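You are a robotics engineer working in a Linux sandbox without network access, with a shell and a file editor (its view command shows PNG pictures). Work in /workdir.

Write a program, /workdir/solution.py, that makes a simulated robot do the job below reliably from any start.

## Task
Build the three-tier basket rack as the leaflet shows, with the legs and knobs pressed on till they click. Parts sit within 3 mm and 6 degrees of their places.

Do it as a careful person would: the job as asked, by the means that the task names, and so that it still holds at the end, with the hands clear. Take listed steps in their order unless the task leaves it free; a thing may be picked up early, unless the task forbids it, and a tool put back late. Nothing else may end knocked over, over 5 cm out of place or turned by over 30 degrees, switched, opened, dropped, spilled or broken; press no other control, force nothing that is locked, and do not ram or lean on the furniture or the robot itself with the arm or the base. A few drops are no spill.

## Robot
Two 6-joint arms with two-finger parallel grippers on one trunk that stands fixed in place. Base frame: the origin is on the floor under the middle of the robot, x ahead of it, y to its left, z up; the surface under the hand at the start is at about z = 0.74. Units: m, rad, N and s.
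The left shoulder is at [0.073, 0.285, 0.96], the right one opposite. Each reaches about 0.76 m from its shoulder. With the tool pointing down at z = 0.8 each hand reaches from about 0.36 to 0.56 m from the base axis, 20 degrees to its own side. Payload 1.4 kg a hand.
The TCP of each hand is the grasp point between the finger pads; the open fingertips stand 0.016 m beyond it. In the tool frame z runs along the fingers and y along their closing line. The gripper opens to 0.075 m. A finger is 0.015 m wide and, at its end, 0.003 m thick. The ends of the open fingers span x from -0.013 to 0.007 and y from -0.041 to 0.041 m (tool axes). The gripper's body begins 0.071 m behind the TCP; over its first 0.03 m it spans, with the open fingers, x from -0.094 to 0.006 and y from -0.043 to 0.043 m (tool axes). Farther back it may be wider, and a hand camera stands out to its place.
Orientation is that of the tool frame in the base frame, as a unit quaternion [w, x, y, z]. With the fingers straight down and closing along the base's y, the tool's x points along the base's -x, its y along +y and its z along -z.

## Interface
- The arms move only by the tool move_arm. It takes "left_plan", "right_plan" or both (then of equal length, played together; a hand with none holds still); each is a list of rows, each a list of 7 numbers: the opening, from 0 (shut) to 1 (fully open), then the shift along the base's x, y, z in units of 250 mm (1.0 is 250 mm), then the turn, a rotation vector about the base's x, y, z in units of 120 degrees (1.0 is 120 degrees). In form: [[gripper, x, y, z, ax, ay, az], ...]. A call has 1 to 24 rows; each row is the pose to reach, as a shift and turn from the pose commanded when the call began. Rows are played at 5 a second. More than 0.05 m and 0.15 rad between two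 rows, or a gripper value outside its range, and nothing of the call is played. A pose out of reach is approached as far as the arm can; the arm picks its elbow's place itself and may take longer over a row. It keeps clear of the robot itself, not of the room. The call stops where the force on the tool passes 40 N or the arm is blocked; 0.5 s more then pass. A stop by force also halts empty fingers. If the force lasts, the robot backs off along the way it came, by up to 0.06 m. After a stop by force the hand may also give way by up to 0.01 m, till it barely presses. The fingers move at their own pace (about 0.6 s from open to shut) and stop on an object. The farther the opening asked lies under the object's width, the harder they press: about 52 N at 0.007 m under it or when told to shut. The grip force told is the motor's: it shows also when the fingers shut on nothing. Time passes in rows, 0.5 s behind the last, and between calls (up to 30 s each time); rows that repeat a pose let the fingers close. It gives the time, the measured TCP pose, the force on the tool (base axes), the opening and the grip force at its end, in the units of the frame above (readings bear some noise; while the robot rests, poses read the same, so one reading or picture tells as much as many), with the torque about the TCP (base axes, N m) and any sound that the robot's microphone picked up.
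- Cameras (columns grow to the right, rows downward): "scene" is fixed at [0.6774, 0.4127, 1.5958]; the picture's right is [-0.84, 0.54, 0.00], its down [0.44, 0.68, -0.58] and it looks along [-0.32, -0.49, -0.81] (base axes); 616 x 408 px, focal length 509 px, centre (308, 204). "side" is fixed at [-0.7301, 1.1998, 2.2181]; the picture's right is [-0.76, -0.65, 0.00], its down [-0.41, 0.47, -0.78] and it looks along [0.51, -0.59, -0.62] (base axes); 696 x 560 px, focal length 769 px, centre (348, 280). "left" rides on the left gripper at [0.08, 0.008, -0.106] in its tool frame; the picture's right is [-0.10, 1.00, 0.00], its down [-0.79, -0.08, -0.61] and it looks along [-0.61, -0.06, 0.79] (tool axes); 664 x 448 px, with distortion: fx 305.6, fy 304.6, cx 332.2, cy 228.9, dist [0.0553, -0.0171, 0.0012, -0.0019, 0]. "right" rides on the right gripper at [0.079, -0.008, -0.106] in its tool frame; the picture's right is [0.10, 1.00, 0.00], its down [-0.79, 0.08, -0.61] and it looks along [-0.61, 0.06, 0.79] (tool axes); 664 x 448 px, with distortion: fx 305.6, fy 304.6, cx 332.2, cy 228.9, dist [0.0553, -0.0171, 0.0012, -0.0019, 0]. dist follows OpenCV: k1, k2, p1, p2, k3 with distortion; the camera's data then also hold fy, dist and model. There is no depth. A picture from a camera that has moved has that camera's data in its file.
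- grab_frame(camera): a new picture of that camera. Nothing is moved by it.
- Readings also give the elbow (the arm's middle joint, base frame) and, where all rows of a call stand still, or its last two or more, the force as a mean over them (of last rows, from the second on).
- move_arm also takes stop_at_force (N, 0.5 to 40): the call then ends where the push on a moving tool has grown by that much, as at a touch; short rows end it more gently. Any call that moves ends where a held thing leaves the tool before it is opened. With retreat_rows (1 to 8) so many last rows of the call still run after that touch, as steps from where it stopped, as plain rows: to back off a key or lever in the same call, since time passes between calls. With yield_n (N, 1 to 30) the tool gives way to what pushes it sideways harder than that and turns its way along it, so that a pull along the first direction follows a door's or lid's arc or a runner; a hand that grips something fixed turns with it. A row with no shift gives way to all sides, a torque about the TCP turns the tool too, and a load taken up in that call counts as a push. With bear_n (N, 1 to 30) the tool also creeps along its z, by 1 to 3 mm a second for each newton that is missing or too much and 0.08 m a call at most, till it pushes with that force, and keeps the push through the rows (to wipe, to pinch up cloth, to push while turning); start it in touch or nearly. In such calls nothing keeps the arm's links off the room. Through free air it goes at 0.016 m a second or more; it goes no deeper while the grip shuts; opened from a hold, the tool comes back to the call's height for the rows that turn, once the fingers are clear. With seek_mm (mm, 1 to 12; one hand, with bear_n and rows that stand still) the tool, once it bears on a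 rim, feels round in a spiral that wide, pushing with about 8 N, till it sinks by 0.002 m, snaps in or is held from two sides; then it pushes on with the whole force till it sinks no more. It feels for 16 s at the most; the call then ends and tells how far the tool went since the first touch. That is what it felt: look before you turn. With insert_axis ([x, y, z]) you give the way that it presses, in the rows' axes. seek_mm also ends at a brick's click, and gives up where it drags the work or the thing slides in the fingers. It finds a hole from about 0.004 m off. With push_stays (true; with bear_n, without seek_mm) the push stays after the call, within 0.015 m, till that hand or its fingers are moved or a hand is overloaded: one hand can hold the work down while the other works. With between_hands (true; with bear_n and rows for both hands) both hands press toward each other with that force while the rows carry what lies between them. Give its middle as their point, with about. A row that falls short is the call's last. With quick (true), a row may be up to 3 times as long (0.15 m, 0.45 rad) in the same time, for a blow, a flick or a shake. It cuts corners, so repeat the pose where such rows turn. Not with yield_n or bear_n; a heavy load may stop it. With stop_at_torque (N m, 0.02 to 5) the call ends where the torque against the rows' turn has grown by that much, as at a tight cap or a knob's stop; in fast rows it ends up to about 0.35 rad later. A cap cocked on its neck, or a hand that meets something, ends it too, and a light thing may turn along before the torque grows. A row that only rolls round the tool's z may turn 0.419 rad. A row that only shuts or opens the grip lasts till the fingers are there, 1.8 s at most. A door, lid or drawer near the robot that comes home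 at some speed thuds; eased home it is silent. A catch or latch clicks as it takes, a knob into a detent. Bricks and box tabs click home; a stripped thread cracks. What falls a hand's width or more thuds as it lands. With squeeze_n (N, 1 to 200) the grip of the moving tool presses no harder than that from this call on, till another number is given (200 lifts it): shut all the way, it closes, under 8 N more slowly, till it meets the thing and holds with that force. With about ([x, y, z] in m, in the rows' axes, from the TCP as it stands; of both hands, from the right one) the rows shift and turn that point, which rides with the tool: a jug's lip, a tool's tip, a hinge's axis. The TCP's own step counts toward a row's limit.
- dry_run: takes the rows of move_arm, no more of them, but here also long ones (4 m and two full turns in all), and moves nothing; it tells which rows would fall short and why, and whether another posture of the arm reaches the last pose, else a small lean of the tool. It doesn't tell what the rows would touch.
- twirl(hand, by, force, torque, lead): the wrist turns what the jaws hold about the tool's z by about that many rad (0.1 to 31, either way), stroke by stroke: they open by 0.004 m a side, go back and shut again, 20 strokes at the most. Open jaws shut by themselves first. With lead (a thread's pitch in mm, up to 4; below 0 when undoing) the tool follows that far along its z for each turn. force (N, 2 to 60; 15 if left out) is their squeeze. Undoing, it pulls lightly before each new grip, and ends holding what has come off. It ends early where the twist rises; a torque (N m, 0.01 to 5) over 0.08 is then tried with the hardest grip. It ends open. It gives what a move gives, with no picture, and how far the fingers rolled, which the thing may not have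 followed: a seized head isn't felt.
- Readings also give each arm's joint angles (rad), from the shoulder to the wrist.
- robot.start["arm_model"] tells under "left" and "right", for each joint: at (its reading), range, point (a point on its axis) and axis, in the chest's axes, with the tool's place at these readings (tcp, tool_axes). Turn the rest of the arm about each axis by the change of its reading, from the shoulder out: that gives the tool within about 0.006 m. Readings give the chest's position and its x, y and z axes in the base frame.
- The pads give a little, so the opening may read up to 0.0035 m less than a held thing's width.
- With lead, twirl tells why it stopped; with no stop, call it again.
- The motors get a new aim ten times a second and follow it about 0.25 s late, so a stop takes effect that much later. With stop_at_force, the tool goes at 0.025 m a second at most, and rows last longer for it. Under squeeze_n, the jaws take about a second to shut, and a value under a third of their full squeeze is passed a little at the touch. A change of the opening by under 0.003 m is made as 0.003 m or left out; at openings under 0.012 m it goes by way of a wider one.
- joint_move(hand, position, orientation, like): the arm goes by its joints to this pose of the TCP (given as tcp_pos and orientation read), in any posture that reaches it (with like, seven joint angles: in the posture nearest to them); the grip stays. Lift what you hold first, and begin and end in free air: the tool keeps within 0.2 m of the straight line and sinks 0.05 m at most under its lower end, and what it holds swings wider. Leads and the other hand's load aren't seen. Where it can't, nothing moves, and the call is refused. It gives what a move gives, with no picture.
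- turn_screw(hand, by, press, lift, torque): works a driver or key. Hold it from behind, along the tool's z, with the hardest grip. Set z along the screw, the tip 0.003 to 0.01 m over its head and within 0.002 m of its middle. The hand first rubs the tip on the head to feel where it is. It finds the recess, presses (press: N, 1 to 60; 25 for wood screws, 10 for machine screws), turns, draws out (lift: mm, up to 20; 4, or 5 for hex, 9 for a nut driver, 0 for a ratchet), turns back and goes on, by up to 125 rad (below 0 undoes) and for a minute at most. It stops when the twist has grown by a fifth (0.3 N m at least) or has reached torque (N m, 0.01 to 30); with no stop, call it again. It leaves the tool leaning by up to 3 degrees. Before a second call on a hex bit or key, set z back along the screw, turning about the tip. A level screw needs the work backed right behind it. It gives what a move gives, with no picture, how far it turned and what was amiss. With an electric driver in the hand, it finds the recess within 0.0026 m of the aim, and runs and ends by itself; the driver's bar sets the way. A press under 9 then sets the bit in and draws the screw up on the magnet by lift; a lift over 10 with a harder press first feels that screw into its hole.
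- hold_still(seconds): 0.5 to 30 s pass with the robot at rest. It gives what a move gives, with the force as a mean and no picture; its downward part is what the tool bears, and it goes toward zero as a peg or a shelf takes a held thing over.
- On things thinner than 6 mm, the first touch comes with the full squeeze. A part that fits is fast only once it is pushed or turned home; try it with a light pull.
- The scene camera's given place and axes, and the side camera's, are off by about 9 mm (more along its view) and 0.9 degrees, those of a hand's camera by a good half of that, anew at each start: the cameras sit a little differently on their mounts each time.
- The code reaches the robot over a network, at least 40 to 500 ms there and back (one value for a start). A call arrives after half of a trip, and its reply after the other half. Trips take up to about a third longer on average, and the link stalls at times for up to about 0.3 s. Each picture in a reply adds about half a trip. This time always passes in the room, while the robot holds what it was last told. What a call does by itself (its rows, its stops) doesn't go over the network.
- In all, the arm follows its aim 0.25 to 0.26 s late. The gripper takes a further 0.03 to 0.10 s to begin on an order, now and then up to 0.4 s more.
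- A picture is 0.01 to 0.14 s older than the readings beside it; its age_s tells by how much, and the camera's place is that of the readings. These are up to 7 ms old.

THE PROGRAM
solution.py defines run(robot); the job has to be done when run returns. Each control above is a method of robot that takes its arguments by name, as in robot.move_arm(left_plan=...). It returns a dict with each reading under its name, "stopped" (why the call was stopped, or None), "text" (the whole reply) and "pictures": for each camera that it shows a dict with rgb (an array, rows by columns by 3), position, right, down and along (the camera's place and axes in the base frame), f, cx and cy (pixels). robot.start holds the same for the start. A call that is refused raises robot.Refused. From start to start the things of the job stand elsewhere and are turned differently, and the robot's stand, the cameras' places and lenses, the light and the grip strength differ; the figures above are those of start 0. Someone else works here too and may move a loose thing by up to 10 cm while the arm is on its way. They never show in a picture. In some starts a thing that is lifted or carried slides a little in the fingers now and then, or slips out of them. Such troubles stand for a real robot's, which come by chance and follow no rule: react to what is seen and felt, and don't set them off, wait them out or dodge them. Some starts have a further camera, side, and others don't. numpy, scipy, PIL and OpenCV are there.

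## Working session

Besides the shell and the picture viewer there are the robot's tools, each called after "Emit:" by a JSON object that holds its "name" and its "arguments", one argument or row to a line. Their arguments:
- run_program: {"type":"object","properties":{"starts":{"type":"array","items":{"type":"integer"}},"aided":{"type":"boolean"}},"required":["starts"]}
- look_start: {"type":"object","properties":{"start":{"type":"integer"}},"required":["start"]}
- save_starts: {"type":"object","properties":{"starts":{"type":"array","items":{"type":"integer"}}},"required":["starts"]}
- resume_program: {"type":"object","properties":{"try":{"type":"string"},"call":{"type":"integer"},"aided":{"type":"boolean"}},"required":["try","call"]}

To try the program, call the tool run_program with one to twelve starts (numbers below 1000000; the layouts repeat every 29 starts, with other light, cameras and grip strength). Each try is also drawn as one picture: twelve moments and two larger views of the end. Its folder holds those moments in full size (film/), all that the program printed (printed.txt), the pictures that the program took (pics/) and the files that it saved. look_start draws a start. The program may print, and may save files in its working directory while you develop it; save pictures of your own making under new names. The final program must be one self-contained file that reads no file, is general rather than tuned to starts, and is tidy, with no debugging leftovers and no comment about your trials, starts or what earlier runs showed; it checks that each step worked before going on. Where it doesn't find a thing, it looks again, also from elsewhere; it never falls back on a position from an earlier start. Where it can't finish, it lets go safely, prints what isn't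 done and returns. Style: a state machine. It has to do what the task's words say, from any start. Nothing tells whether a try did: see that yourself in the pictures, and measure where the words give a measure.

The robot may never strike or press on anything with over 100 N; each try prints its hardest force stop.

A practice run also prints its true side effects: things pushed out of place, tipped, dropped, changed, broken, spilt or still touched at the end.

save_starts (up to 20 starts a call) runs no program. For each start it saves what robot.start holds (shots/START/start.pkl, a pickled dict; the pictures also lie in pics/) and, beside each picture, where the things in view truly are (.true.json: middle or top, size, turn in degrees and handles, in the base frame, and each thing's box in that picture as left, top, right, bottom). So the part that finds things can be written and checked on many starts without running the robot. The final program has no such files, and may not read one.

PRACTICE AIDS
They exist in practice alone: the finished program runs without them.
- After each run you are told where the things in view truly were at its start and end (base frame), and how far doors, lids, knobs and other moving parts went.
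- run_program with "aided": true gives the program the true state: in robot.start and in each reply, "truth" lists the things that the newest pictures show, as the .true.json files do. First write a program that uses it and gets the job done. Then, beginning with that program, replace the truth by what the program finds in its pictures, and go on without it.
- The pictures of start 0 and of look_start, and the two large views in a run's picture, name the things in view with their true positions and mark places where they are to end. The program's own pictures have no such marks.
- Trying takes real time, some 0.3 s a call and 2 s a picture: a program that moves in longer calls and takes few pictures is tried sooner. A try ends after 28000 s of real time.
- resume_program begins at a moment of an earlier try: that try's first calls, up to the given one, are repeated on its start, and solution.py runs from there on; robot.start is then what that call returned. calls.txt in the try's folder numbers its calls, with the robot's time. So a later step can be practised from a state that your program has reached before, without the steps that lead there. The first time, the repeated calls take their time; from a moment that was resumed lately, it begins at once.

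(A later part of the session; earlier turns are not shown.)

```bash
cd /workdir && cat src/d_vision.py src/e_arm.py
```

```text
# ---------------------------------------------------------------- vision

class Node:
    """A pose, given in its parent's axes or, without a parent, in the base frame."""

    def __init__(self, place, parent=None):
        self.place, self.parent = place, parent

    def world(self):
        return self.place if self.parent is None else self.parent.world() @ self.place

    def chain(self):
        return [self] + (self.parent.chain() if self.parent else [])

    def attach(self, parent):
        world = self.world()
        self.place, self.parent = world if parent is None else inv(parent.world()) @ world, parent


class Body(Node):
    """A shape of one colour at a pose."""

    def __init__(self, shape, colour, place, parent=None):
        super().__init__(place, parent)
        self.shape, self.colour = shape, colour


def sample(image, pixels):
    pixels = pixels.astype(np.float32)
    return cv2.remap(image, pixels[..., 0], pixels[..., 1], cv2.INTER_LINEAR, borderMode=cv2.BORDER_REPLICATE)


def disc(radius):
    return cv2.getStructuringElement(cv2.MORPH_ELLIPSE, (2 * radius + 1, 2 * radius + 1))


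def camera_pose(picture):
    axes = np.array([picture["right"], picture["down"], picture["along"]]).T
    return pose(picture["position"], Rotation.from_matrix(axes).as_matrix())


class View(Node):
    """One picture with its camera's pose and lens."""

    def __init__(self, picture, place, parent=None):
        super().__init__(place, parent)
        self.rgb = np.asarray(picture["rgb"], np.float32)
        self.height, self.width = self.rgb.shape[:2]
        self.focus = np.array([picture["f"], picture.get("fy", picture["f"])])
        self.centre = np.array([picture["cx"], picture["cy"]]) - 0.5
        self.lens = np.array(picture.get("dist", np.zeros(5)))
        self.open = np.ones((self.height, self.width), np.float32)
        self.table = np.array([150.0, 147.0, 128.0], np.float32)
        self.maps = {}

    def project(self, points):
        """Pixels of points given in the camera's axes."""
        z = np.maximum(points[..., 2], 1e-3)
        x, y = np.clip(points[..., 0] / z, -1.6, 1.6), np.clip(points[..., 1] / z, -1.6, 1.6)
        k1, k2, p1, p2, _ = self.lens
        r2 = x * x + y * y
        k = 1 + k1 * r2 + k2 * r2 * r2
        return np.stack([x * k + 2 * p1 * x * y + p2 * (r2 + 2 * x * x),
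                         y * k + p1 * (r2 + 2 * y * y) + 2 * p2 * x * y], -1) * self.focus + self.centre

    def ray(self, pixel):
        """The direction, in the base frame, in which a pixel looks."""
        d = np.append((pixel - self.centre) / self.focus, 1.0)
        for _ in range(4):
            d[:2] += (pixel - self.project(d)) / self.focus
        return self.world()[:3, :3] @ d

    def shown(self, points):
        """Pixels of points given in the camera's axes, and which of them lie in the free part of the picture."""
        pixels = self.project(points)
        ok = (points[..., 2] > 0.015) & (pixels > 3).all(-1) & (pixels < [self.width - 4, self.height - 4]).all(-1)
        at = pixels[ok].round().astype(int)
        ok[ok] = self.open[at[:, 1], at[:, 0]] > 0
        return pixels, ok

    def silhouette(self, shape, place, scale=1.0, origin=(0, 0), size=None):
        """The mask that a shape at a pose in the base frame covers, in a scaled window of the picture."""
        mask = np.zeros(size or (self.height, self.width), np.uint8)
        points = apply(inv(self.world()) @ place, shape.corners)
        pixels = ((self.project(points) - origin + 0.5) * scale - 0.5) * 16
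        start = 0
        for piece in shape.pieces:
            part = slice(start, start + len(piece))
            start += len(piece)
            if points[part, 2].max() > 0.015:
                cv2.fillConvexPoly(mask, cv2.convexHull(pixels[part].astype(np.int32)), 1, cv2.LINE_8, 4)
        return mask

    def cover(self, bodies, margin):
        """Leave out what these bodies hide."""
        for body in bodies:
            self.open[cv2.dilate(self.silhouette(body.shape, body.world()), disc(margin)) > 0] = 0

    def cover_balls(self, centres, radii):
        for centre, radius in zip(apply(inv(self.world()), centres), radii):
            if centre[2] > radius:
                size = radius * self.focus[0] * np.linalg.norm(centre) / centre[2] ** 2
                cv2.circle(self.open, tuple(int(u) for u in self.project(centre)), int(size) + 2, 0, -1)

    def point_at(self, pixel, z):
        """Where a pixel's ray meets the level z, or None."""
        eye, ray = self.world()[:3, 3], self.ray(np.asarray(pixel, float))
        return eye + ray * (z - eye[2]) / ray[2] if ray[2] * (z - eye[2]) > 1e-3 else None

    def table_colour(self):
        """The most common colour where the bench should be, or None if too little of it shows."""
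        x, y = np.meshgrid(np.arange(0.26, 0.62, 0.005), np.arange(-0.5, 0.4, 0.005))
        grid = np.stack([x.ravel(), y.ravel(), np.full(x.size, TABLE)], 1)
        pixels, ok = self.shown(apply(inv(self.world()), grid))
        if ok.sum() < 800:
            return None
        colours = np.log(sample(cv2.GaussianBlur(self.rgb, (0, 0), 1), pixels[ok][None])[0] + 3)
        hues = colours - colours.mean(1, keepdims=True)
        hue = np.array([0.05, 0.04, -0.09])
        for limit in (0.15, 0.08, 0.04, 0.03):
            near = np.linalg.norm(hues - hue, axis=1) < limit
            if near.sum() < 300:
                return None
            hue = np.median(hues[near], 0)
        return np.exp(np.median(colours[near], 0)) - 3

    def channels(self):
        """Light, blueness and redness, all 0 for the bench's colour, and the first two for the bench nearby."""
        if "channels" not in self.maps:
            r, g, b = cv2.split(np.log(cv2.GaussianBlur(self.rgb, (0, 0), 0.8) / self.table + 0.06) - 0.058)
            light, blue, red = (r + g + b) / 3, b - (r + g) / 2, r - g
            small = [cv2.resize(c, None, fx=0.25, fy=0.25, interpolation=cv2.INTER_AREA)
                     for c in (light, blue, red, self.open)]
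            local = [np.zeros_like(small[0])] * 2
            for limit in (0.045, 0.03, 0.022):
                bench = ((np.abs(small[1] - local[1]) < limit) & (np.abs(small[2]) < 0.04) & (small[3] > 0.9)
                         & (np.abs(small[0] - local[0]) < 8 * limit)).astype(np.float32)
                weight = cv2.GaussianBlur(bench, (0, 0), 6) + 0.02
                local = [cv2.GaussianBlur(c * bench, (0, 0), 6) / weight for c in small[:2]]
            self.maps["channels"] = [light, blue, red] + [cv2.resize(c, (self.width, self.height)) for c in local]
        return self.maps["channels"]

    def likeness(self, colour):
        """For each pixel, from -1 to 1, how much it looks like that colour; 0 where it is covered."""
        if colour not in self.maps:
            light, blue, red, local_light, local_blue = self.channels()
            tests = COLOURS[colour](light, blue, red, light - local_light, blue - local_blue)
            like = np.clip(np.minimum.reduce(tests), -1, 1)
            if colour in HOLED:
                _, labels, stats, _ = cv2.connectedComponentsWithStats((like < 0.3).astype(np.uint8), connectivity=4)
                like[(stats[:, 4] < 150)[labels]] = 1
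            self.maps[colour] = like
        return self.maps[colour] * self.open

    def may_hide(self, body, behind):
        a, b = (apply(x.world(), x.shape.middle) - self.world()[:3, 3] for x in (body, behind))
        halves = [math.asin(min(x.shape.radius / math.sqrt(v @ v), 1)) for x, v in ((body, a), (behind, b))]
        return a @ b > math.cos(sum(halves)) * math.sqrt((a @ a) * (b @ b))

    def outline(self, body, others):
        """The body's visible edge points: in its own axes, as pixels, their outward normals, and which are outline."""
        relative = inv(self.world()) @ body.world()
        eye = inv(relative)[:3, 3]
        points, tangents = body.shape.in_sight(eye)
        ok = self.shown(apply(relative, points))[1]
        points, tangents = points[ok], tangents[ok]
        rays = points - eye
        aside = unit(cross(rays, tangents)) * (1.5 / self.focus[0] * np.linalg.norm(rays, axis=1))[:, None]
        free, free_back = np.isinf(body.shape.hit(eye, rays + aside)), np.isinf(body.shape.hit(eye, rays - aside))
        aside[free_back] *= -1
        ok = np.ones(len(points), bool)
        for other in others:
            if other is not body and self.may_hide(other, body):
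                into = inv(other.world()) @ body.world()
                for k in (-1.5, 1.5):
                    ok &= other.shape.hit(apply(into, eye), (rays + k * aside) @ into[:3, :3].T) > 1
        points, tangents, aside = points[ok], tangents[ok], aside[ok]
        pixels = self.project(apply(relative, points))
        normals = unit(self.project(apply(relative, points + 1e-4 * tangents)) - pixels)[:, ::-1] * [-1, 1]
        normals *= np.sign((normals * (self.project(apply(relative, points + aside)) - pixels)).sum(1))[:, None]
        return points, pixels, normals, (free ^ free_back)[ok]

    def colour_edges(self, colour, pixels, normals, reach):
        """Along each normal: how far out the colour ends, and a weight."""
        steps = np.arange(-reach - 4.0, reach + 4.1)
        line = pixels[:, None] + normals[:, None] * steps[:, None]
        inside = (line > 0).all(-1) & (line < [self.width - 1, self.height - 1]).all(-1)
        total = np.cumsum(sample(self.likeness(colour), line) * inside, 1)
        score = np.minimum(total[:, 4:-4] - total[:, :-8], total[:, 4:-4] - total[:, 8:]) / 4
        steps = steps[4:-4] + 0.5
        best = (score - 0.3 * np.abs(steps) / reach).argmax(1)
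        return steps[best], 1.0 * (score[np.arange(len(best)), best] > 0.3)

    def sharp_edges(self, pixels, normals, reach):
        """Along each normal: how far out the strongest nearby edge lies, and a weight."""
        steps = np.arange(-reach - 1, reach + 1.1, 0.5)
        line = pixels[:, None] + normals[:, None] * steps[:, None]
        along = (normals[:, ::-1] * [-1, 1])[:, None]
        colours = sum(sample(self.rgb, line + k * along) for k in (-1, 0, 1)) / 3
        slope, steps = np.linalg.norm(colours[:, 2:] - colours[:, :-2], axis=2), steps[1:-1]
        peak = (slope[:, 1:-1] >= slope[:, 2:]) & (slope[:, 1:-1] > slope[:, :-2])
        best = (slope[:, 1:-1] * peak * np.exp(-0.5 * (steps[1:-1] / reach) ** 2)).argmax(1)
        rows = np.arange(len(best))
        before, top, after = (slope[rows, best + k] for k in range(3))
        shift = np.clip(0.25 * (before - after) / np.minimum(before - 2 * top + after, -1e-6), -0.5, 0.5)
        return steps[best + 1] + shift, np.clip(top / 30, 0, 1) * (peak[rows, best] & (top > 8))


class Match:
    """A body's edges in one view, and where the picture has them."""

    def __init__(self, view, body, others, coarse):
        self.view, self.body, self.coarse = view, body, coarse
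        self.points, _, self.normals, self.outer = view.outline(body, others)
        if coarse:
            self.points, self.normals, self.outer = (a[self.outer] for a in (self.points, self.normals, self.outer))
        self.found = self.weights = None

    def in_camera(self):
        return apply(inv(self.view.world()) @ self.body.world(), self.points)

    def search(self, reach):
        pixels = self.view.project(self.in_camera())
        if self.coarse:
            offsets, weights = self.view.colour_edges(self.body.colour, pixels, self.normals, reach)
        else:
            offsets, weights = self.view.sharp_edges(pixels, self.normals, reach)
        self.found, self.weights = pixels + self.normals * offsets[:, None], weights * np.where(self.outer, 1, 0.5)

    def errors(self):
        return ((self.found - self.view.project(self.in_camera())) * self.normals).sum(1)

    def slopes(self, free):
        """How each edge point moves along its normal with a nudge of each free node."""
        seen, world = self.in_camera(), apply(self.body.world(), self.points)
        pull = np.c_[self.normals, -(self.normals * seen[:, :2]).sum(1) / seen[:, 2]]
        pull = (pull * (self.view.focus[0] / seen[:, 2:])) @ self.view.world()[:3, :3].T
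        slopes = np.zeros((len(seen), len(free), 6))
        for k, node in enumerate(free):
            sign = (node in self.body.chain()) - (node in self.view.chain())
            if sign:
                axes = node.parent.world()[:3, :3] if node.parent else np.eye(3)
                slopes[:, k] = sign * np.c_[pull @ axes, cross(world - node.world()[:3, 3], pull) @ axes]
        return slopes.reshape(len(seen), -1)


class Fit:
    """Moves the free nodes ({node: six standard deviations}) till the bodies' edges lie on the pictures' edges."""

    def __init__(self, views, free, bodies, others=(), reach=8):
        self.free, self.priors = list(free), [node.place for node in free]
        self.stiffness = 1 / np.concatenate([np.asarray(free[node], float) for node in free]) ** 2
        self.information = np.diag(self.stiffness)
        stages = [(r, r) for r in (30, 20, 12, 7, 4) if r <= reach] + [(2.5, 2), (1.5, 1.5)]
        for stage in stages:
            self.matches = [Match(view, body, list(bodies) + list(others), stage[0] > 3)
                            for view in views for body in bodies]
            self.matches = [m for m in self.matches if len(m.points)]
            for r in stage:
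                for match in self.matches:
                    match.search(r)
                for share in (0.8, 0.6, 0.5) if r > 3 else (0.5, 0.4, 0.3):
                    self.step(r * share, 1 / max(r / 2, 1) ** 2)

    def step(self, scale, trust):
        self.information = np.diag(self.stiffness)
        push = -self.stiffness * np.concatenate([gap(n.place, p) for n, p in zip(self.free, self.priors)])
        for match in self.matches:
            errors, slopes = match.errors(), match.slopes(self.free)
            weights = trust * match.weights / (1 + (errors / scale) ** 2) ** 2
            self.information += slopes.T @ (slopes * weights[:, None])
            push += slopes.T @ (weights * errors)
        for node, d in zip(self.free, np.linalg.solve(self.information, push).reshape(-1, 6)):
            node.place = nudge(node.place, d)

    def undo(self):
        for node, prior in zip(self.free, self.priors):
            node.place = prior

    def support(self, body, inner=False):
        """How many of the body's outline (or inner edge) points show, and the share of them that lies on an edge."""
        hits = [((np.abs(m.errors()) < 0.9) & (m.weights > 0))[m.outer != inner]
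                for m in self.matches if m.body is body]
        hits = np.concatenate(hits + [[]])
        return len(hits), float(hits.mean()) if len(hits) else 0.0

    def spread(self, node):
        """The covariance of a free node's pose."""
        k = 6 * self.free.index(node)
        return np.linalg.inv(self.information)[k:k + 6, k:k + 6]


# ---------------------------------------------------------------- the arms

OPEN = 0.075
# What parts the true tool from the motors' readings: six joint offsets, the sag of two wrist joints, the shift and
# lean of the arm's foot, and the shift of the TCP. These are the values expected before anything has been seen.
FAULT_MEAN = np.array([0, 6, 0, 0, 0, 0, 10, 4.5, 0, 0, 0, 0, -14, 0, 0, 0]) * 1e-3
FAULT_SPREAD = np.array([5, 7, 5, 40, 22, 30, 3, 2, 8, 4, 3, 4, 5, 1, 0.5, 1]) * 1e-3
JOINT_PLAY = np.array([2.2, 0.8, 0.8, 1.2, 1.0, 0.8]) * 1e-3
STIFFNESS = np.array([80.0, 80.0, 80.0, 10.0, 10.0, 10.0])
FRICTION = np.array([4, 14, 9, 11, 7, 6]) * 1e-3


def turns(angle, axis):
    """Rotation matrices about the x, y or z axis (0, 1, 2) for an array of angles."""
    r = np.zeros(np.shape(angle) + (3, 3))
    i, j = (axis + 1) % 3, (axis + 2) % 3
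    r[..., axis, axis] = 1
    r[..., i, i] = r[..., j, j] = np.cos(angle)
    r[..., j, i] = np.sin(angle)
    r[..., i, j] = -r[..., j, i]
    return r


def poses(positions, rotations):
    t = np.zeros(np.broadcast_shapes(np.shape(positions)[:-1], np.shape(rotations)[:-2]) + (4, 4))
    t[..., :3, :3], t[..., :3, 3], t[..., 3, 3] = rotations, positions, 1
    return t


def hand_balls():
    """Balls (x, y, z, radius, side) that fill the gripper; those with a side ride on that finger."""
    balls = []
    for z, step in ((13.2, 3.5), (9, 4.5), (4, 6), (-2, 7), (-10, 8), (-20, 10), (-32, 13), (-46, 17), (-60, 22)):
        back, front, inner, outer = (np.interp(z, FINGER[:, 0], FINGER[:, k]) for k in range(1, 5))
        radius = max((outer - inner) / 2, 1.6) + max(0.0, -z - 15) * 0.06
        for x in np.linspace(back + radius * 0.7, front - radius * 0.7, round((front - back - radius) / step) + 1):
            balls += [(x, side * (inner + radius), z, radius, side) for side in (-1, 1)]
    balls += [(x, y, -84, 23, 0) for x in (-80, -56, -32, -8) for y in (-29, 0, 29)]
    balls += [(-44, 0, z, 42, 0) for z in (-110, -140, -175)]
    balls += [(-80, 0, -112, 25, 0), (82, 0, -110, 28, 0), (50, 0, -116, 16, 0), (28, 0, -118, 16, 0), (6, 0, -120, 16, 0)]
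    return np.array(balls) * [MM, MM, MM, MM, 1]


HAND = hand_balls()
LINK_RADII = np.array([52, 52, 52, 48, 48, 48, 50, 60, 54, 54]) * MM
NO_LOAD = np.zeros((0, 3))


def gripper_balls(tools, opening):
    """Centres of the gripper's balls for an array of tool poses."""
    centres = HAND[:, :3] + np.multiply.outer(np.multiply.outer(opening, HAND[:, 4]) / 2, EY)
    return centres @ np.swapaxes(tools[..., :3, :3], -1, -2) + tools[..., None, :3, 3]


class Arm:
    """One arm. Its angles are azimuth, three pitches, swing and roll: R = Rz Ry Ry Ry Rx Rz."""

    def __init__(self, side, start):
        self.side = side
        model, real = start["arm_model"][side], [0, 1, 3, 4, 5, 6]
        chest = np.array(start["chest position"])
        point, axis = np.array(model["point"])[real] + chest, unit(np.array(model["axis"], float)[real])
        tool = pose(np.array(model["tcp"]) + chest, Rotation.from_matrix(np.array(model["tool_axes"]).T).as_matrix())
        hub = point[5] + axis[5] * ((point[4] - point[5]) @ axis[5])
        self.foot = np.append(point[0, :2], point[1, 2])
        self.lengths = np.linalg.norm(np.diff([self.foot, point[1], point[2], point[3], hub], axis=0), axis=1)
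        self.offset = tool[:3, :3].T @ (tool[:3, 3] - hub)
        self.faults = FAULT_MEAN.copy()
        at = self.plain_angles(tool, self.offset)[0]
        signs = np.sign((self.jacobian(at)[3:].T * axis).sum(1))
        spans = np.array(model["range"])[real] - np.array(model["at"])[real][:, None]
        self.limits = np.sort(at[:, None] + signs[:, None] * spans, axis=1)
        self.read(start)
        self.aim = self.q.copy()
        self.opening = self.width
        self.trim = np.eye(4)
        self.node = Node(self.tool(self.q))
        self.pinch = Node(np.eye(4), self.node)
        self.mount = self.table = self.held = self.other = None
        out = np.sign(self.foot[1])
        self.parking = self.solve(pose((0.30, out * 0.42, 1.04), turns(out * 0.45, 2) @ turns(2.95, 1)))[0]

    def read(self, reply):
        self.reading = quaternion_pose(reply[self.side + "_tcp_pos"], reply[self.side + "_orientation"])
        self.q = self.plain_angles(self.reading, self.offset)[0]
        self.width = reply[self.side + "_grip_width"]
        self.force = np.array(reply[self.side + "_force"])

    def plain_frames(self, q, offset):
        """Shoulder, elbow, wrist and hub points, the wrist's axes and the tool's pose, for an array of angles."""
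        out = np.stack([np.cos(q[..., 0]), np.sin(q[..., 0]), np.zeros_like(q[..., 0])], -1)
        points = [self.foot + self.lengths[0] * out]
        pitches = np.cumsum(q[..., 1:4], -1)
        for k in range(3):
            pitch = pitches[..., k, None]
            points.append(points[-1] + self.lengths[k + 1] * (np.sin(pitch) * out + np.cos(pitch) * EZ))
        wrist = turns(q[..., 0], 2) @ turns(pitches[..., 2], 1)
        axes = wrist @ turns(q[..., 4], 0) @ turns(q[..., 5], 2)
        return points, wrist, poses(points[-1] + axes @ offset, axes)

    def plain_angles(self, tools, offset):
        """Angles for an array of tool poses, and how far the elbow could still stretch."""
        hub = tools[..., :3, 3] - tools[..., :3, :3] @ offset - self.foot
        azimuth = np.arctan2(hub[..., 1], hub[..., 0])
        m = turns(-azimuth, 2) @ tools[..., :3, :3]
        pitch = np.arctan2(m[..., 0, 2], m[..., 2, 2]) % (2 * math.pi)
        near, upper, fore, link = self.lengths
        x = np.hypot(hub[..., 0], hub[..., 1]) - near - link * np.sin(pitch)
        z = hub[..., 2] - link * np.cos(pitch)
        elbow = np.arccos(np.clip((x * x + z * z - upper ** 2 - fore ** 2) / (2 * upper * fore), -1, 1))
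        shoulder = np.arctan2(x, z) - np.arctan2(fore * np.sin(elbow), upper + fore * np.cos(elbow))
        return np.stack([azimuth, shoulder, elbow, pitch - shoulder - elbow, -np.arcsin(np.clip(m[..., 1, 2], -1, 1)),
                         np.arctan2(m[..., 1, 0], m[..., 1, 1])], -1), upper + fore - np.hypot(x, z)

    def commanded(self, q):
        return self.plain_frames(q, self.offset)[2]

    def bend(self, q):
        """How far the links stand from what the motors read."""
        pitch = q[..., 1:4].sum(-1)
        bend = np.zeros(q.shape) + self.faults[:6]
        bend[..., 3] += self.faults[6] * np.sin(pitch)
        bend[..., 4] += self.faults[7] * np.sin(q[..., 4]) * np.cos(pitch)
        return bend

    def stand(self):
        lean = rot(np.append(self.faults[11:13], 0))
        return pose(self.foot + self.faults[8:11] - lean @ self.foot, lean)

    def tool(self, q):
        """Where the tool truly is at these motor angles."""
        return self.stand() @ self.plain_frames(q + self.bend(q), self.offset + self.faults[13:])[2]

    def solve(self, tools):
        """Motor angles for an array of true tool poses, and their least distance from a limit."""
        q, stretch = self.plain_angles(inv(self.stand()) @ tools, self.offset + self.faults[13:])
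        q = q - self.bend(q)
        slack = np.minimum(q - self.limits[:, 0], self.limits[:, 1] - q).min(-1)
        return q, np.minimum(np.minimum(slack, stretch * 25), 1.3 - np.abs(q[..., 4]))

    def jacobian(self, q, point=None):
        points, wrist, tool = self.plain_frames(q, self.offset)
        axes = np.array([EZ, wrist[:, 1], wrist[:, 1], wrist[:, 1], wrist[:, 0], tool[:3, 2]])
        origins = np.array([self.foot] + points + points[-1:])
        return np.vstack([cross(axes, (tool[:3, 3] if point is None else point) - origins).T, axes.T])

    def balls(self, q, opening, load=NO_LOAD):
        """Centres and radii of the balls that fill the arm and its load (points in tool axes) for an array of angles."""
        (shoulder, elbow, wrist, hub), axes, tool = self.plain_frames(q + self.bend(q), self.offset + self.faults[13:])
        links = [hub - 0.05 * axes[..., 0], wrist - 0.025 * axes[..., 0]]
        links += [wrist + (elbow - wrist) * f for f in (0, 0.2, 0.4, 0.6, 0.8, 1)]
        links += [elbow + (shoulder - elbow) * f for f in (0.25, 0.5)]
        carried = load @ np.swapaxes(tool[..., :3, :3], -1, -2) + tool[..., None, :3, 3]
        centres = np.concatenate([gripper_balls(tool, opening), np.stack(links, -2), carried], -2)
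        return apply(self.stand(), centres), np.concatenate([HAND[:, 3], LINK_RADII, np.zeros(len(load))])

    def load(self):
        return apply(self.pinch.place @ self.held.place, self.held.kind.skin) if self.held else NO_LOAD

    def update(self):
        self.node.place = self.trim @ self.tool(self.q)

    def angles(self, tool):
        """Motor angles for a tool pose near the place that the camera last looked at."""
        return self.solve(inv(self.trim) @ tool)[0]

    def fingers(self):
        return [Body(FINGERS[side], "black", pose(side * self.width / 2 * EY), self.node) for side in (-1, 1)]

    def gripper(self):
        return self.fingers() + [Body(PALM, "black", np.eye(4), self.node)]


def calibrate(arms, sightings):
    """Fit the arms' faults to sightings (arm, angles, thing, its pose in the tool's axes, covariance there) of things
    that stand still on the bench. Returns the things' poses."""
    things = list(dict.fromkeys(s[2] for s in sightings))
    size = len(FAULT_MEAN)
    x = np.concatenate([arm.faults for arm in arms] + [np.zeros(3 * len(things))])
    roots = []
    for arm, q, thing, seen, covariance in sightings:
        world = arm.tool(q) @ seen
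        k = size * len(arms) + 3 * things.index(thing)
        x[k:k + 3] = world[0, 3], world[1, 3], yaw_of(world)
        turn = np.kron(np.eye(2), arm.tool(q)[:3, :3])
        play = arm.jacobian(q, world[:3, 3]) * JOINT_PLAY
        floor = np.diag([0.3 * MM] * 3 + [0.1 * DEG] * 3) ** 2
        roots.append(np.linalg.inv(np.linalg.cholesky(3 * turn @ covariance @ turn.T + play @ play.T + floor)))

    def errors(x):
        for k, arm in enumerate(arms):
            arm.faults = x[size * k:size * (k + 1)]
        flats = x[size * len(arms):].reshape(-1, 3)
        places = {thing: flat_pose(f[0], f[1], TABLE, f[2]) for thing, f in zip(things, flats)}
        misses = [gap(arm.tool(q) @ seen, places[thing]) for arm, q, thing, seen, _ in sightings]
        for miss in misses:
            miss[5] = wrap(miss[5], math.pi)
        misses = [root @ miss for root, miss in zip(roots, misses)]
        return np.concatenate(misses + [(arm.faults - FAULT_MEAN) / FAULT_SPREAD for arm in arms]), places

    slopes = None
    for k, scale in enumerate((1e3, 30, 15, 8, 5, 4, 4)):
        e = errors(x)[0]
        if k in (0, 2):
            slopes = np.array([(errors(x + 1e-6 * d)[0] - e) / 1e-6 for d in np.eye(len(x))]).T
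        weights = np.ones(len(e))
        n = 6 * len(sightings)
        weights[:n] = np.repeat(1 / (1 + (e[:n].reshape(-1, 6) ** 2).sum(1) / scale ** 2), 6)
        x = x - np.linalg.solve(slopes.T @ (slopes * weights[:, None]), slopes.T @ (weights * e))
    return errors(x)[1]
```

```bash
cd /workdir && cat src/f_kinds.py src/g_find.py src/h_world.py
```

```text
# ---------------------------------------------------------------- what can be done with each kind of part

class Grasp:
    """A pinch: the tool's pose in the part's axes, the width between the pads, and how much it is disliked."""

    def __init__(self, tool, width, cost):
        self.tool, self.width, self.cost = tool, width, cost
        self.opening = min(width + 16 * MM, OPEN)


class Kind:
    """A kind of part. It looks the same after `fold` turns about its z; `downs` are the sides that it can rest on;
    `pinches` are (point, closing direction, width, cost) in mm, the point being where the pads' middles go."""

    def __init__(self, name, shape, fold, downs, pinches=(), depths=(3,)):
        self.name, self.shape, self.fold = name, shape, fold
        self.spins = poses(np.zeros(3), turns(np.arange(fold) * 2 * math.pi / fold, 2))
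        self.rests = []
        for down in downs:
            axes = turn_onto(unit(np.array(down, float) + [1e-9, 0, 0]), -EZ)
            corners = shape.corners @ axes.T
            self.rests.append(pose(-(axes @ shape.middle) * [1, 1, 0] - corners[:, 2].min() * EZ, axes))
        self.skin = self.thinned(shape.edges(np.array([1.0, 0.5, 0.2]))[0], shape.radius / 9)
        self.grasps = [grasp for pinch in pinches for grasp in self.around(*pinch, depths)]
        self.tools = np.array([grasp.tool for grasp in self.grasps]).reshape(-1, 4, 4)
        self.costs = np.array([grasp.cost for grasp in self.grasps])

    @staticmethod
    def thinned(points, spacing):
        return points[np.unique((points / spacing).round(), axis=0, return_index=True)[1]]

    def around(self, point, closing, width, cost, depths):
        """The grasps of one pinch from all the directions in which the open hand is clear of the part."""
        grasps = []
        for flip in (1,) if self.fold > 2 else (1, -1):
            y = flip * np.array(closing, float)
            for angle in np.arange(0, 360, 10) * DEG:
                z = rot(y * angle) @ -EZ if abs(y[2]) < 0.5 else rot(y * angle) @ EX
                axes = np.stack([cross(y, z), y, z], 1)
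                for depth in depths:
                    tool = pose((point - axes @ [-2.0, 0, depth]) * MM, axes)
                    grasp = Grasp(tool, width * MM, cost + 0.03 * max(depth, 0))
                    tools = np.array([tool, tool @ pose(-0.012 * EZ), tool, tool])
                    openings = [grasp.opening, grasp.opening, grasp.width + 8 * MM, grasp.width + 3 * MM]
                    balls = gripper_balls(tools, np.array(openings))
                    room = self.shape.distance(balls.reshape(-1, 3)).reshape(4, -1) - HAND[:, 3]
                    if room[:3].min() > 2.5 * MM and room[3].min() > 0.5 * MM and room[0, HAND[:, 2] < -0.025].min() > 6 * MM:
                        grasps.append(grasp)
        return grasps

    def level(self, place, like):
        """The pose, shifted and turned in the plane from like, that is nearest to place."""
        turn = rot(EZ * gap(place, like)[5])
        shift = (apply(place, self.shape.middle) - apply(like, self.shape.middle)) * [1, 1, 0]
        middle = apply(like, self.shape.middle)
        return pose(middle + shift - turn @ middle, turn) @ like

    def nearest_spin(self, place, like):
        """The pose that looks the same as place and is turned least from like."""
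        if self.fold > 2:
            return pose(place[:3, 3], turn_onto(like[:3, 2], place[:3, 2]) @ like[:3, :3])
        options = place @ self.spins
        return options[(options[:, :3, :3] * like[:3, :3]).sum((1, 2)).argmax()]


BASKET = Kind("basket", basket_shape(), 2, [-EZ, EZ],
              [((93, y, 30), EX, 3, 0.2 + abs(y) / 60) for y in (-30, 0, 30)]
              + [((x, 63, 30), EY, 3, abs(x) / 100) for x in (-58, -32, 32, 58)])
DIVIDER = Kind("divider", divider_shape(), 2, [EY],
               [((0, 0, 34), EY, 3, 0), ((0, 0, 12), EY, 3, 0.5), ((0, 0, 23), EZ, 46, 1)]
               + [((42, 0, 17), EZ, 34, 1), ((42, 0, 20), EY, 3, 1)], (3, 10.5))
LEG = Kind("leg", leg_shape(), 36, [EX, -EZ], [((0, 0, z), EY, 20, 0.1 * (z < 15)) for z in (11, 19, 30, 41, 50)], (0, 6.5))
KNOB = Kind("knob", knob_shape(), 36, [-EZ, EX, EZ], [((0, 0, z), EY, 21.6, 0) for z in (6, 10, 13)], (2, 6.5))
CUP = Kind("cup", cup_shape(), 1, [-EZ, EX, -EX, -EY, (0, 26, -7), (0, -8, 33)],
           [((0, -2, 25), EX, 58, 0), ((0, -16.5, 26), EY, 3, 0.1), ((0, -2, 11), EX, 58, 0.3), ((0, 0, 12), EY, 36, 0.3)])
HOLDER = Kind("holder", holder_shape(), 2, [-EZ])
POSTS = np.array([(x, y, 41.5) for x in (-90, 90) for y in (-60, 60)]) * MM
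KIT = [(BASKET, "green", 1), (BASKET, "yellow", 1), (BASKET, "red", 1), (HOLDER, "wood", 1), (CUP, "blue", 2),
       (DIVIDER, "white", 3), (LEG, "white", 8), (KNOB, "black", 4)]


class Part(Body):
    """A thing of the kit that has been found."""

    def __init__(self, kind, colour, place, parent=None):
        super().__init__(kind.shape, colour, place, parent)
        self.kind = kind
        self.built = False
        self.score = self.credits = 0.0
        self.distance = 1.0
        self.contents = [Part(DIVIDER, "white", pose((0, y * MM, 8 * MM)), self) for y in (-36, 0, 36) if kind is HOLDER]

    def credit(self, score):
        self.credits += max(score - 0.7, 0)

    def trust(self):
        """How sure it is that the part is there, from all the pictures that bore it out."""
        return 9.0 if self.built else self.parent.trust() if isinstance(self.parent, Part) else self.credits

    def middle(self):
        return apply(self.world(), self.shape.middle)


# ---------------------------------------------------------------- finding parts in a picture

BENCH_LOW, BENCH_HIGH = np.array([0.19, -0.70]), np.array([0.85, 0.62])


def loose(shift, turn, lift=0.7 * MM, lean=0.2 * DEG):
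    """Standard deviations of a pose that is free mostly in the plane."""
    return np.array([shift, shift, lift, lean, lean, turn])


class Evidence:
    """How well one picture bears out a body at its pose."""

    def __init__(self, view, body, others):
        match = Match(view, body, others, False)
        self.shown = self.edges = self.fill = self.spill = self.score = 0.0
        if match.outer.sum() < 12:
            return
        relative = inv(view.world()) @ body.world()
        self.shown = len(match.points) / max(len(body.shape.in_sight(inv(relative)[:3, 3])[0]), 1)
        match.search(1.5)
        self.edges = np.average((np.abs(match.errors()) < 1.0) & (match.weights > 0), weights=0.4 + 0.6 * match.outer)
        pixels, normals = view.project(match.in_camera())[match.outer], match.normals[match.outer]
        like = view.likeness(body.colour)
        self.fill = (sample(like, pixels[:, None] - normals[:, None] * [[2], [3.5], [5]]) > 0).any(1).mean()
        self.spill = (sample(like, pixels[:, None] + normals[:, None] * [[2.5], [4]]) > 0.3).all(1).mean()
        self.score = 0.6 * self.edges + 0.4 * self.fill - 0.5 * self.spill


def unexplained(view, colour, known):
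    """The likeness to a colour, without what the known bodies account for or may hide."""
    like = view.likeness(colour)
    for body in known:
        mask = view.silhouette(body.shape, body.world())
        if body.colour == colour:
            like[cv2.dilate(mask, disc(3)) > 0] = 0
        else:
            like[(mask > 0) & (like < 0)] *= 0.3
    return like


class Blob:
    """A patch of one colour, in a window of the picture that is scaled to suit a kind of part."""

    def __init__(self, view, kind, like, mask, floor):
        self.view, self.kind, self.floor = view, kind, floor
        self.centre = np.array([columns.mean(), rows.mean()])
        self.point = view.point_at(self.centre, floor + min(kind.shape.middle[2], 0.02))
        if self.point is None or (self.point[:2] < BENCH_LOW).any() or (self.point[:2] > BENCH_HIGH).any():
            self.point = None
            return
        seen = apply(inv(view.world()), self.point)
        reach = kind.shape.radius * view.focus[0] * np.linalg.norm(seen) / seen[2] ** 2
        self.scale, self.rim = min(1.0, 36 / reach), disc(int(min(reach, 36) / 6) + 1)
        self.area = len(rows) * self.scale ** 2
        self.low = np.array([columns.min(), rows.min()]) - 1.5 * reach
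        size = ((np.array([columns.max(), rows.max()]) + 1.5 * reach - self.low) * self.scale).astype(int)
        near = np.where(cv2.dilate(mask, disc(3)) > 0, like, np.minimum(like, 0))
        to_window = np.c_[np.eye(2) * self.scale, (0.5 - self.low) * self.scale - 0.5]
        self.like, self.unlike = (cv2.warpAffine(cv2.blur(np.maximum(sign * near, 0), (round(1 / self.scale),) * 2),
                                                 to_window, tuple(int(n) for n in size)) for sign in (1, -1))

    def drawn(self, place):
        return self.view.silhouette(self.kind.shape, place, self.scale, self.low, self.like.shape)

    def slid(self, place, start, end):
        """The pose slid along its floor as from one pixel to another."""
        start, end = (self.view.point_at(pixel, self.point[2]) for pixel in (start, end))
        return None if start is None or end is None else pose(end - start) @ place

    def guess(self, rest, yaw):
        """The pose of this rest and yaw whose silhouette overlaps the patch best, and that overlap."""
        place = flat_pose(self.point[0], self.point[1], self.floor, yaw) @ rest
        for _ in range(2):
            mask = self.drawn(place)
            m = cv2.moments(mask * (self.like + self.unlike + 0.05))
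            if m["m00"] < 3 or self.area < 0.15 * m["m00"]:
                return 0.0, place
            centre = self.low + np.array([m["m10"], m["m01"]]) / m["m00"] / self.scale
            place = self.slid(place, centre, self.centre)
            if place is None:
                return 0.0, place
        mask = self.drawn(place)
        wide = cv2.dilate(mask, self.rim)
        x, y, w, h = cv2.boundingRect(wide)
        if w < 3:
            return 0.0, place
        mask, wide = (a[y:y + h, x:x + w].astype(np.float32) for a in (mask, wide))
        inside, wrong, whole = (cv2.matchTemplate(a, b, cv2.TM_CCORR)
                                for a, b in ((self.like, mask), (self.unlike, mask), (self.like, wide)))
        overlap = inside / (whole + wrong + 0.2 * (mask.sum() - inside - wrong) + 1)
        _, best, _, at = cv2.minMaxLoc(overlap)
        place = self.slid(place, self.centre, self.centre + (np.array(at) - [x, y]) / self.scale)
        return (0.0 if place is None else best), place

    def guesses(self, rests):
        if self.point is None:
            return []
        return [self.guess(rest, yaw) for rest in rests
                for yaw in np.arange(0, 2 * math.pi / (self.kind.fold if abs(rest[2, 2]) > 0.99 else 1), 15 * DEG)]


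def settle_on(view, part, others, reach, free=None):
    """Fit a part to a picture and say how well it agrees."""
    Fit([view], {part: loose(0.01, 0.2) if free is None else free}, [part] + part.contents, others, reach)
    return Evidence(view, part, others + part.contents)


def find(view, kind, colour, known, floors=(TABLE,), rests=None, free=None, least=0.7):
    """The parts of a kind that a picture shows besides the known bodies, best first."""
    found = []
    like = unexplained(view, colour, known)
    if kind is HOLDER:
        like = np.maximum(like, cv2.morphologyEx(np.minimum(like, 1), cv2.MORPH_CLOSE, disc(14)))
    solid = cv2.morphologyEx((like > 0.3).astype(np.uint8), cv2.MORPH_CLOSE, disc(1))
    count, labels, stats, _ = cv2.connectedComponentsWithStats(solid)
    blobs = [(labels == k).astype(np.uint8) for k in range(1, count) if stats[k, 4] > 40]
    while blobs:
        blob = blobs.pop()
        options = [g for floor in floors for g in Blob(view, kind, like, blob, floor).guesses(rests or kind.rests)]
        options.sort(key=lambda option: -option[0])
        tried, best = [], None
        for score, place in options:
            if score < max(0.4, options[0][0] - 0.15) or len(tried) == 4:
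                break
            if any(abs(place[2, 3] - t[2, 3]) < MM and np.linalg.norm(gap(kind.nearest_spin(place, t), t)[3:]) < 0.45
                   for t in tried):
                continue
            tried.append(place)
            part = Part(kind, colour, place)
            seen = settle_on(view, part, known + found, 12 if kind.shape.radius > 0.04 else 7, free)
            part.score = seen.score - 0.1 * (1 - seen.shown) - 0.06 * (abs(place[2, 2] - kind.rests[0][2, 2]) > 0.1)
            if seen.shown > 0.4 and part.score > (best.score if best else least):
                part.distance = np.linalg.norm(part.middle() - view.world()[:3, 3]) / seen.shown ** 0.5
                part.place, best = kind.level(part.place, place) if free is None else part.place, part
        if best:
            found.append(best)
            taken = cv2.dilate(view.silhouette(kind.shape, best.place), disc(2)) > 0
            like[taken] = 0
            if (blob[taken] > 0).any() and blob[~taken].sum() > 0.25 * blob[taken].sum():
                blobs.append(blob * ~taken)
    return sorted(found, key=lambda part: -part.score)


# ---------------------------------------------------------------- what is known of the bench

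CELL = 0.01
FAR = 0.04


class World:
    """The parts found so far, and the space over the bench that no camera has yet seen to be empty."""

    def __init__(self, arms):
        self.arms = arms
        self.parts, self.ghosts = [], []
        xs, ys = (np.arange(low, high + CELL / 2, CELL) for low, high in zip(BENCH_LOW, BENCH_HIGH))
        self.cells = np.stack(np.meshgrid(xs, ys, TABLE + CELL * np.arange(19), indexing="ij"), -1)
        self.unknown = np.ones(self.cells.shape[:3], bool)
        self.field = None

    def bodies(self):
        return [body for part in self.parts for body in [part] + part.contents]

    def standing(self):
        """The bodies that no hand holds."""
        return [body for body in self.bodies() if all(body is not arm.held for arm in self.arms)]

    def remove(self, part):
        for group in [self.parts] + [other.contents for other in self.parts]:
            if part in group:
                group.remove(part)

    def carve(self, view):
        """Whatever lies between the camera and the bench or a known part is empty."""
        plain = (np.maximum(view.likeness("bench"), view.likeness("yellow")) > 0).astype(np.uint8)
        plain = cv2.morphologyEx(plain, cv2.MORPH_OPEN, disc(2))
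        for body in self.standing():
            if body.middle()[2] < TABLE + 0.06:
                plain |= cv2.dilate(view.silhouette(body.shape, body.world()), disc(3))
        plain = cv2.morphologyEx(plain, cv2.MORPH_CLOSE, disc(4))
        eye, cells = view.world()[:3, 3], self.cells[self.unknown]
        pixels, ok = view.shown(apply(inv(view.world()), cells))
        ok &= eye[2] - cells[:, 2] > 0.35 * np.linalg.norm(cells - eye, axis=1)
        at = pixels[ok].round().astype(int)
        ok[ok] = plain[at[:, 1], at[:, 0]] > 0
        self.unknown[self.unknown] = ~ok
        self.field = None

    def foreign(self, points):
        """How far points lie from anything unknown that stands on the bench."""
        if self.field is None:
            solid = np.logical_and.accumulate(self.unknown, 2)
            solid[..., :2] &= solid[..., 2:3]
            solid = ndimage.binary_opening(solid, np.ones((2, 2, 1)))
            solid[:3] = False
            padded = np.pad(solid, ((5, 5), (5, 5), (0, 5)))
            self.field = (ndimage.distance_transform_edt(~padded) - ndimage.distance_transform_edt(padded)) * CELL
        index = (points - self.cells[0, 0, 0]) / CELL + [5, 5, 0]
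        return ndimage.map_coordinates(self.field, index.T, order=1, mode="nearest") - 0.4 * CELL

    def bare(self, points):
        """Whether the bench has been seen under each point."""
        index = ((points[..., :2] - BENCH_LOW) / CELL).round().astype(int)
        inside = ((index >= 0) & (index < self.unknown.shape[:2])).all(-1)
        index = np.where(inside[..., None], index, 0)
        return inside & ~self.unknown[index[..., 0], index[..., 1], 0]

    def room(self, centres, radii, skip=(), other=None):
        """For each set of balls, how far it is from touching anything or the other set, up to FAR."""
        points, sizes = centres.reshape(-1, 3), np.broadcast_to(radii, centres.shape[:-1]).ravel()
        room = np.minimum(np.minimum(self.foreign(points), points[:, 2] - TABLE) - sizes, FAR)
        near = (points[:, 0] - sizes < TRUNK.high[0] + FAR) & (sizes < 0.053)
        room[near] = np.minimum(room[near], TRUNK.distance(points[near]) - sizes[near] - 5 * MM)
        low, high = points.min(0) - sizes.max() - FAR, points.max(0) + sizes.max() + FAR
        for body in self.standing() + self.ghosts:
            middle = body.middle()
            if body in skip or (middle + body.shape.radius < low).any() or (middle - body.shape.radius > high).any():
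                continue
            local = apply(inv(body.world()), points)
            near = np.maximum(body.shape.low - local, local - body.shape.high).max(1) - sizes < room
            room[near] = np.minimum(room[near], body.shape.distance(local[near]) - sizes[near])
        if other:
            room = np.minimum(room, ball_room(points, *other) - sizes)
        return room.reshape(centres.shape[:-1]).min(-1)


def ball_room(points, centres, radii):
    """How far each point lies outside all of these balls."""
    room = np.full(len(points), 1.0)
    near = np.flatnonzero(((points > centres.min(0) - 0.15) & (points < centres.max(0) + 0.15)).all(1))
    for chunk in np.array_split(near, len(near) // 4000 + 1):
        room[chunk] = (cdist(points[chunk], centres) - radii).min(1)
    return room
```

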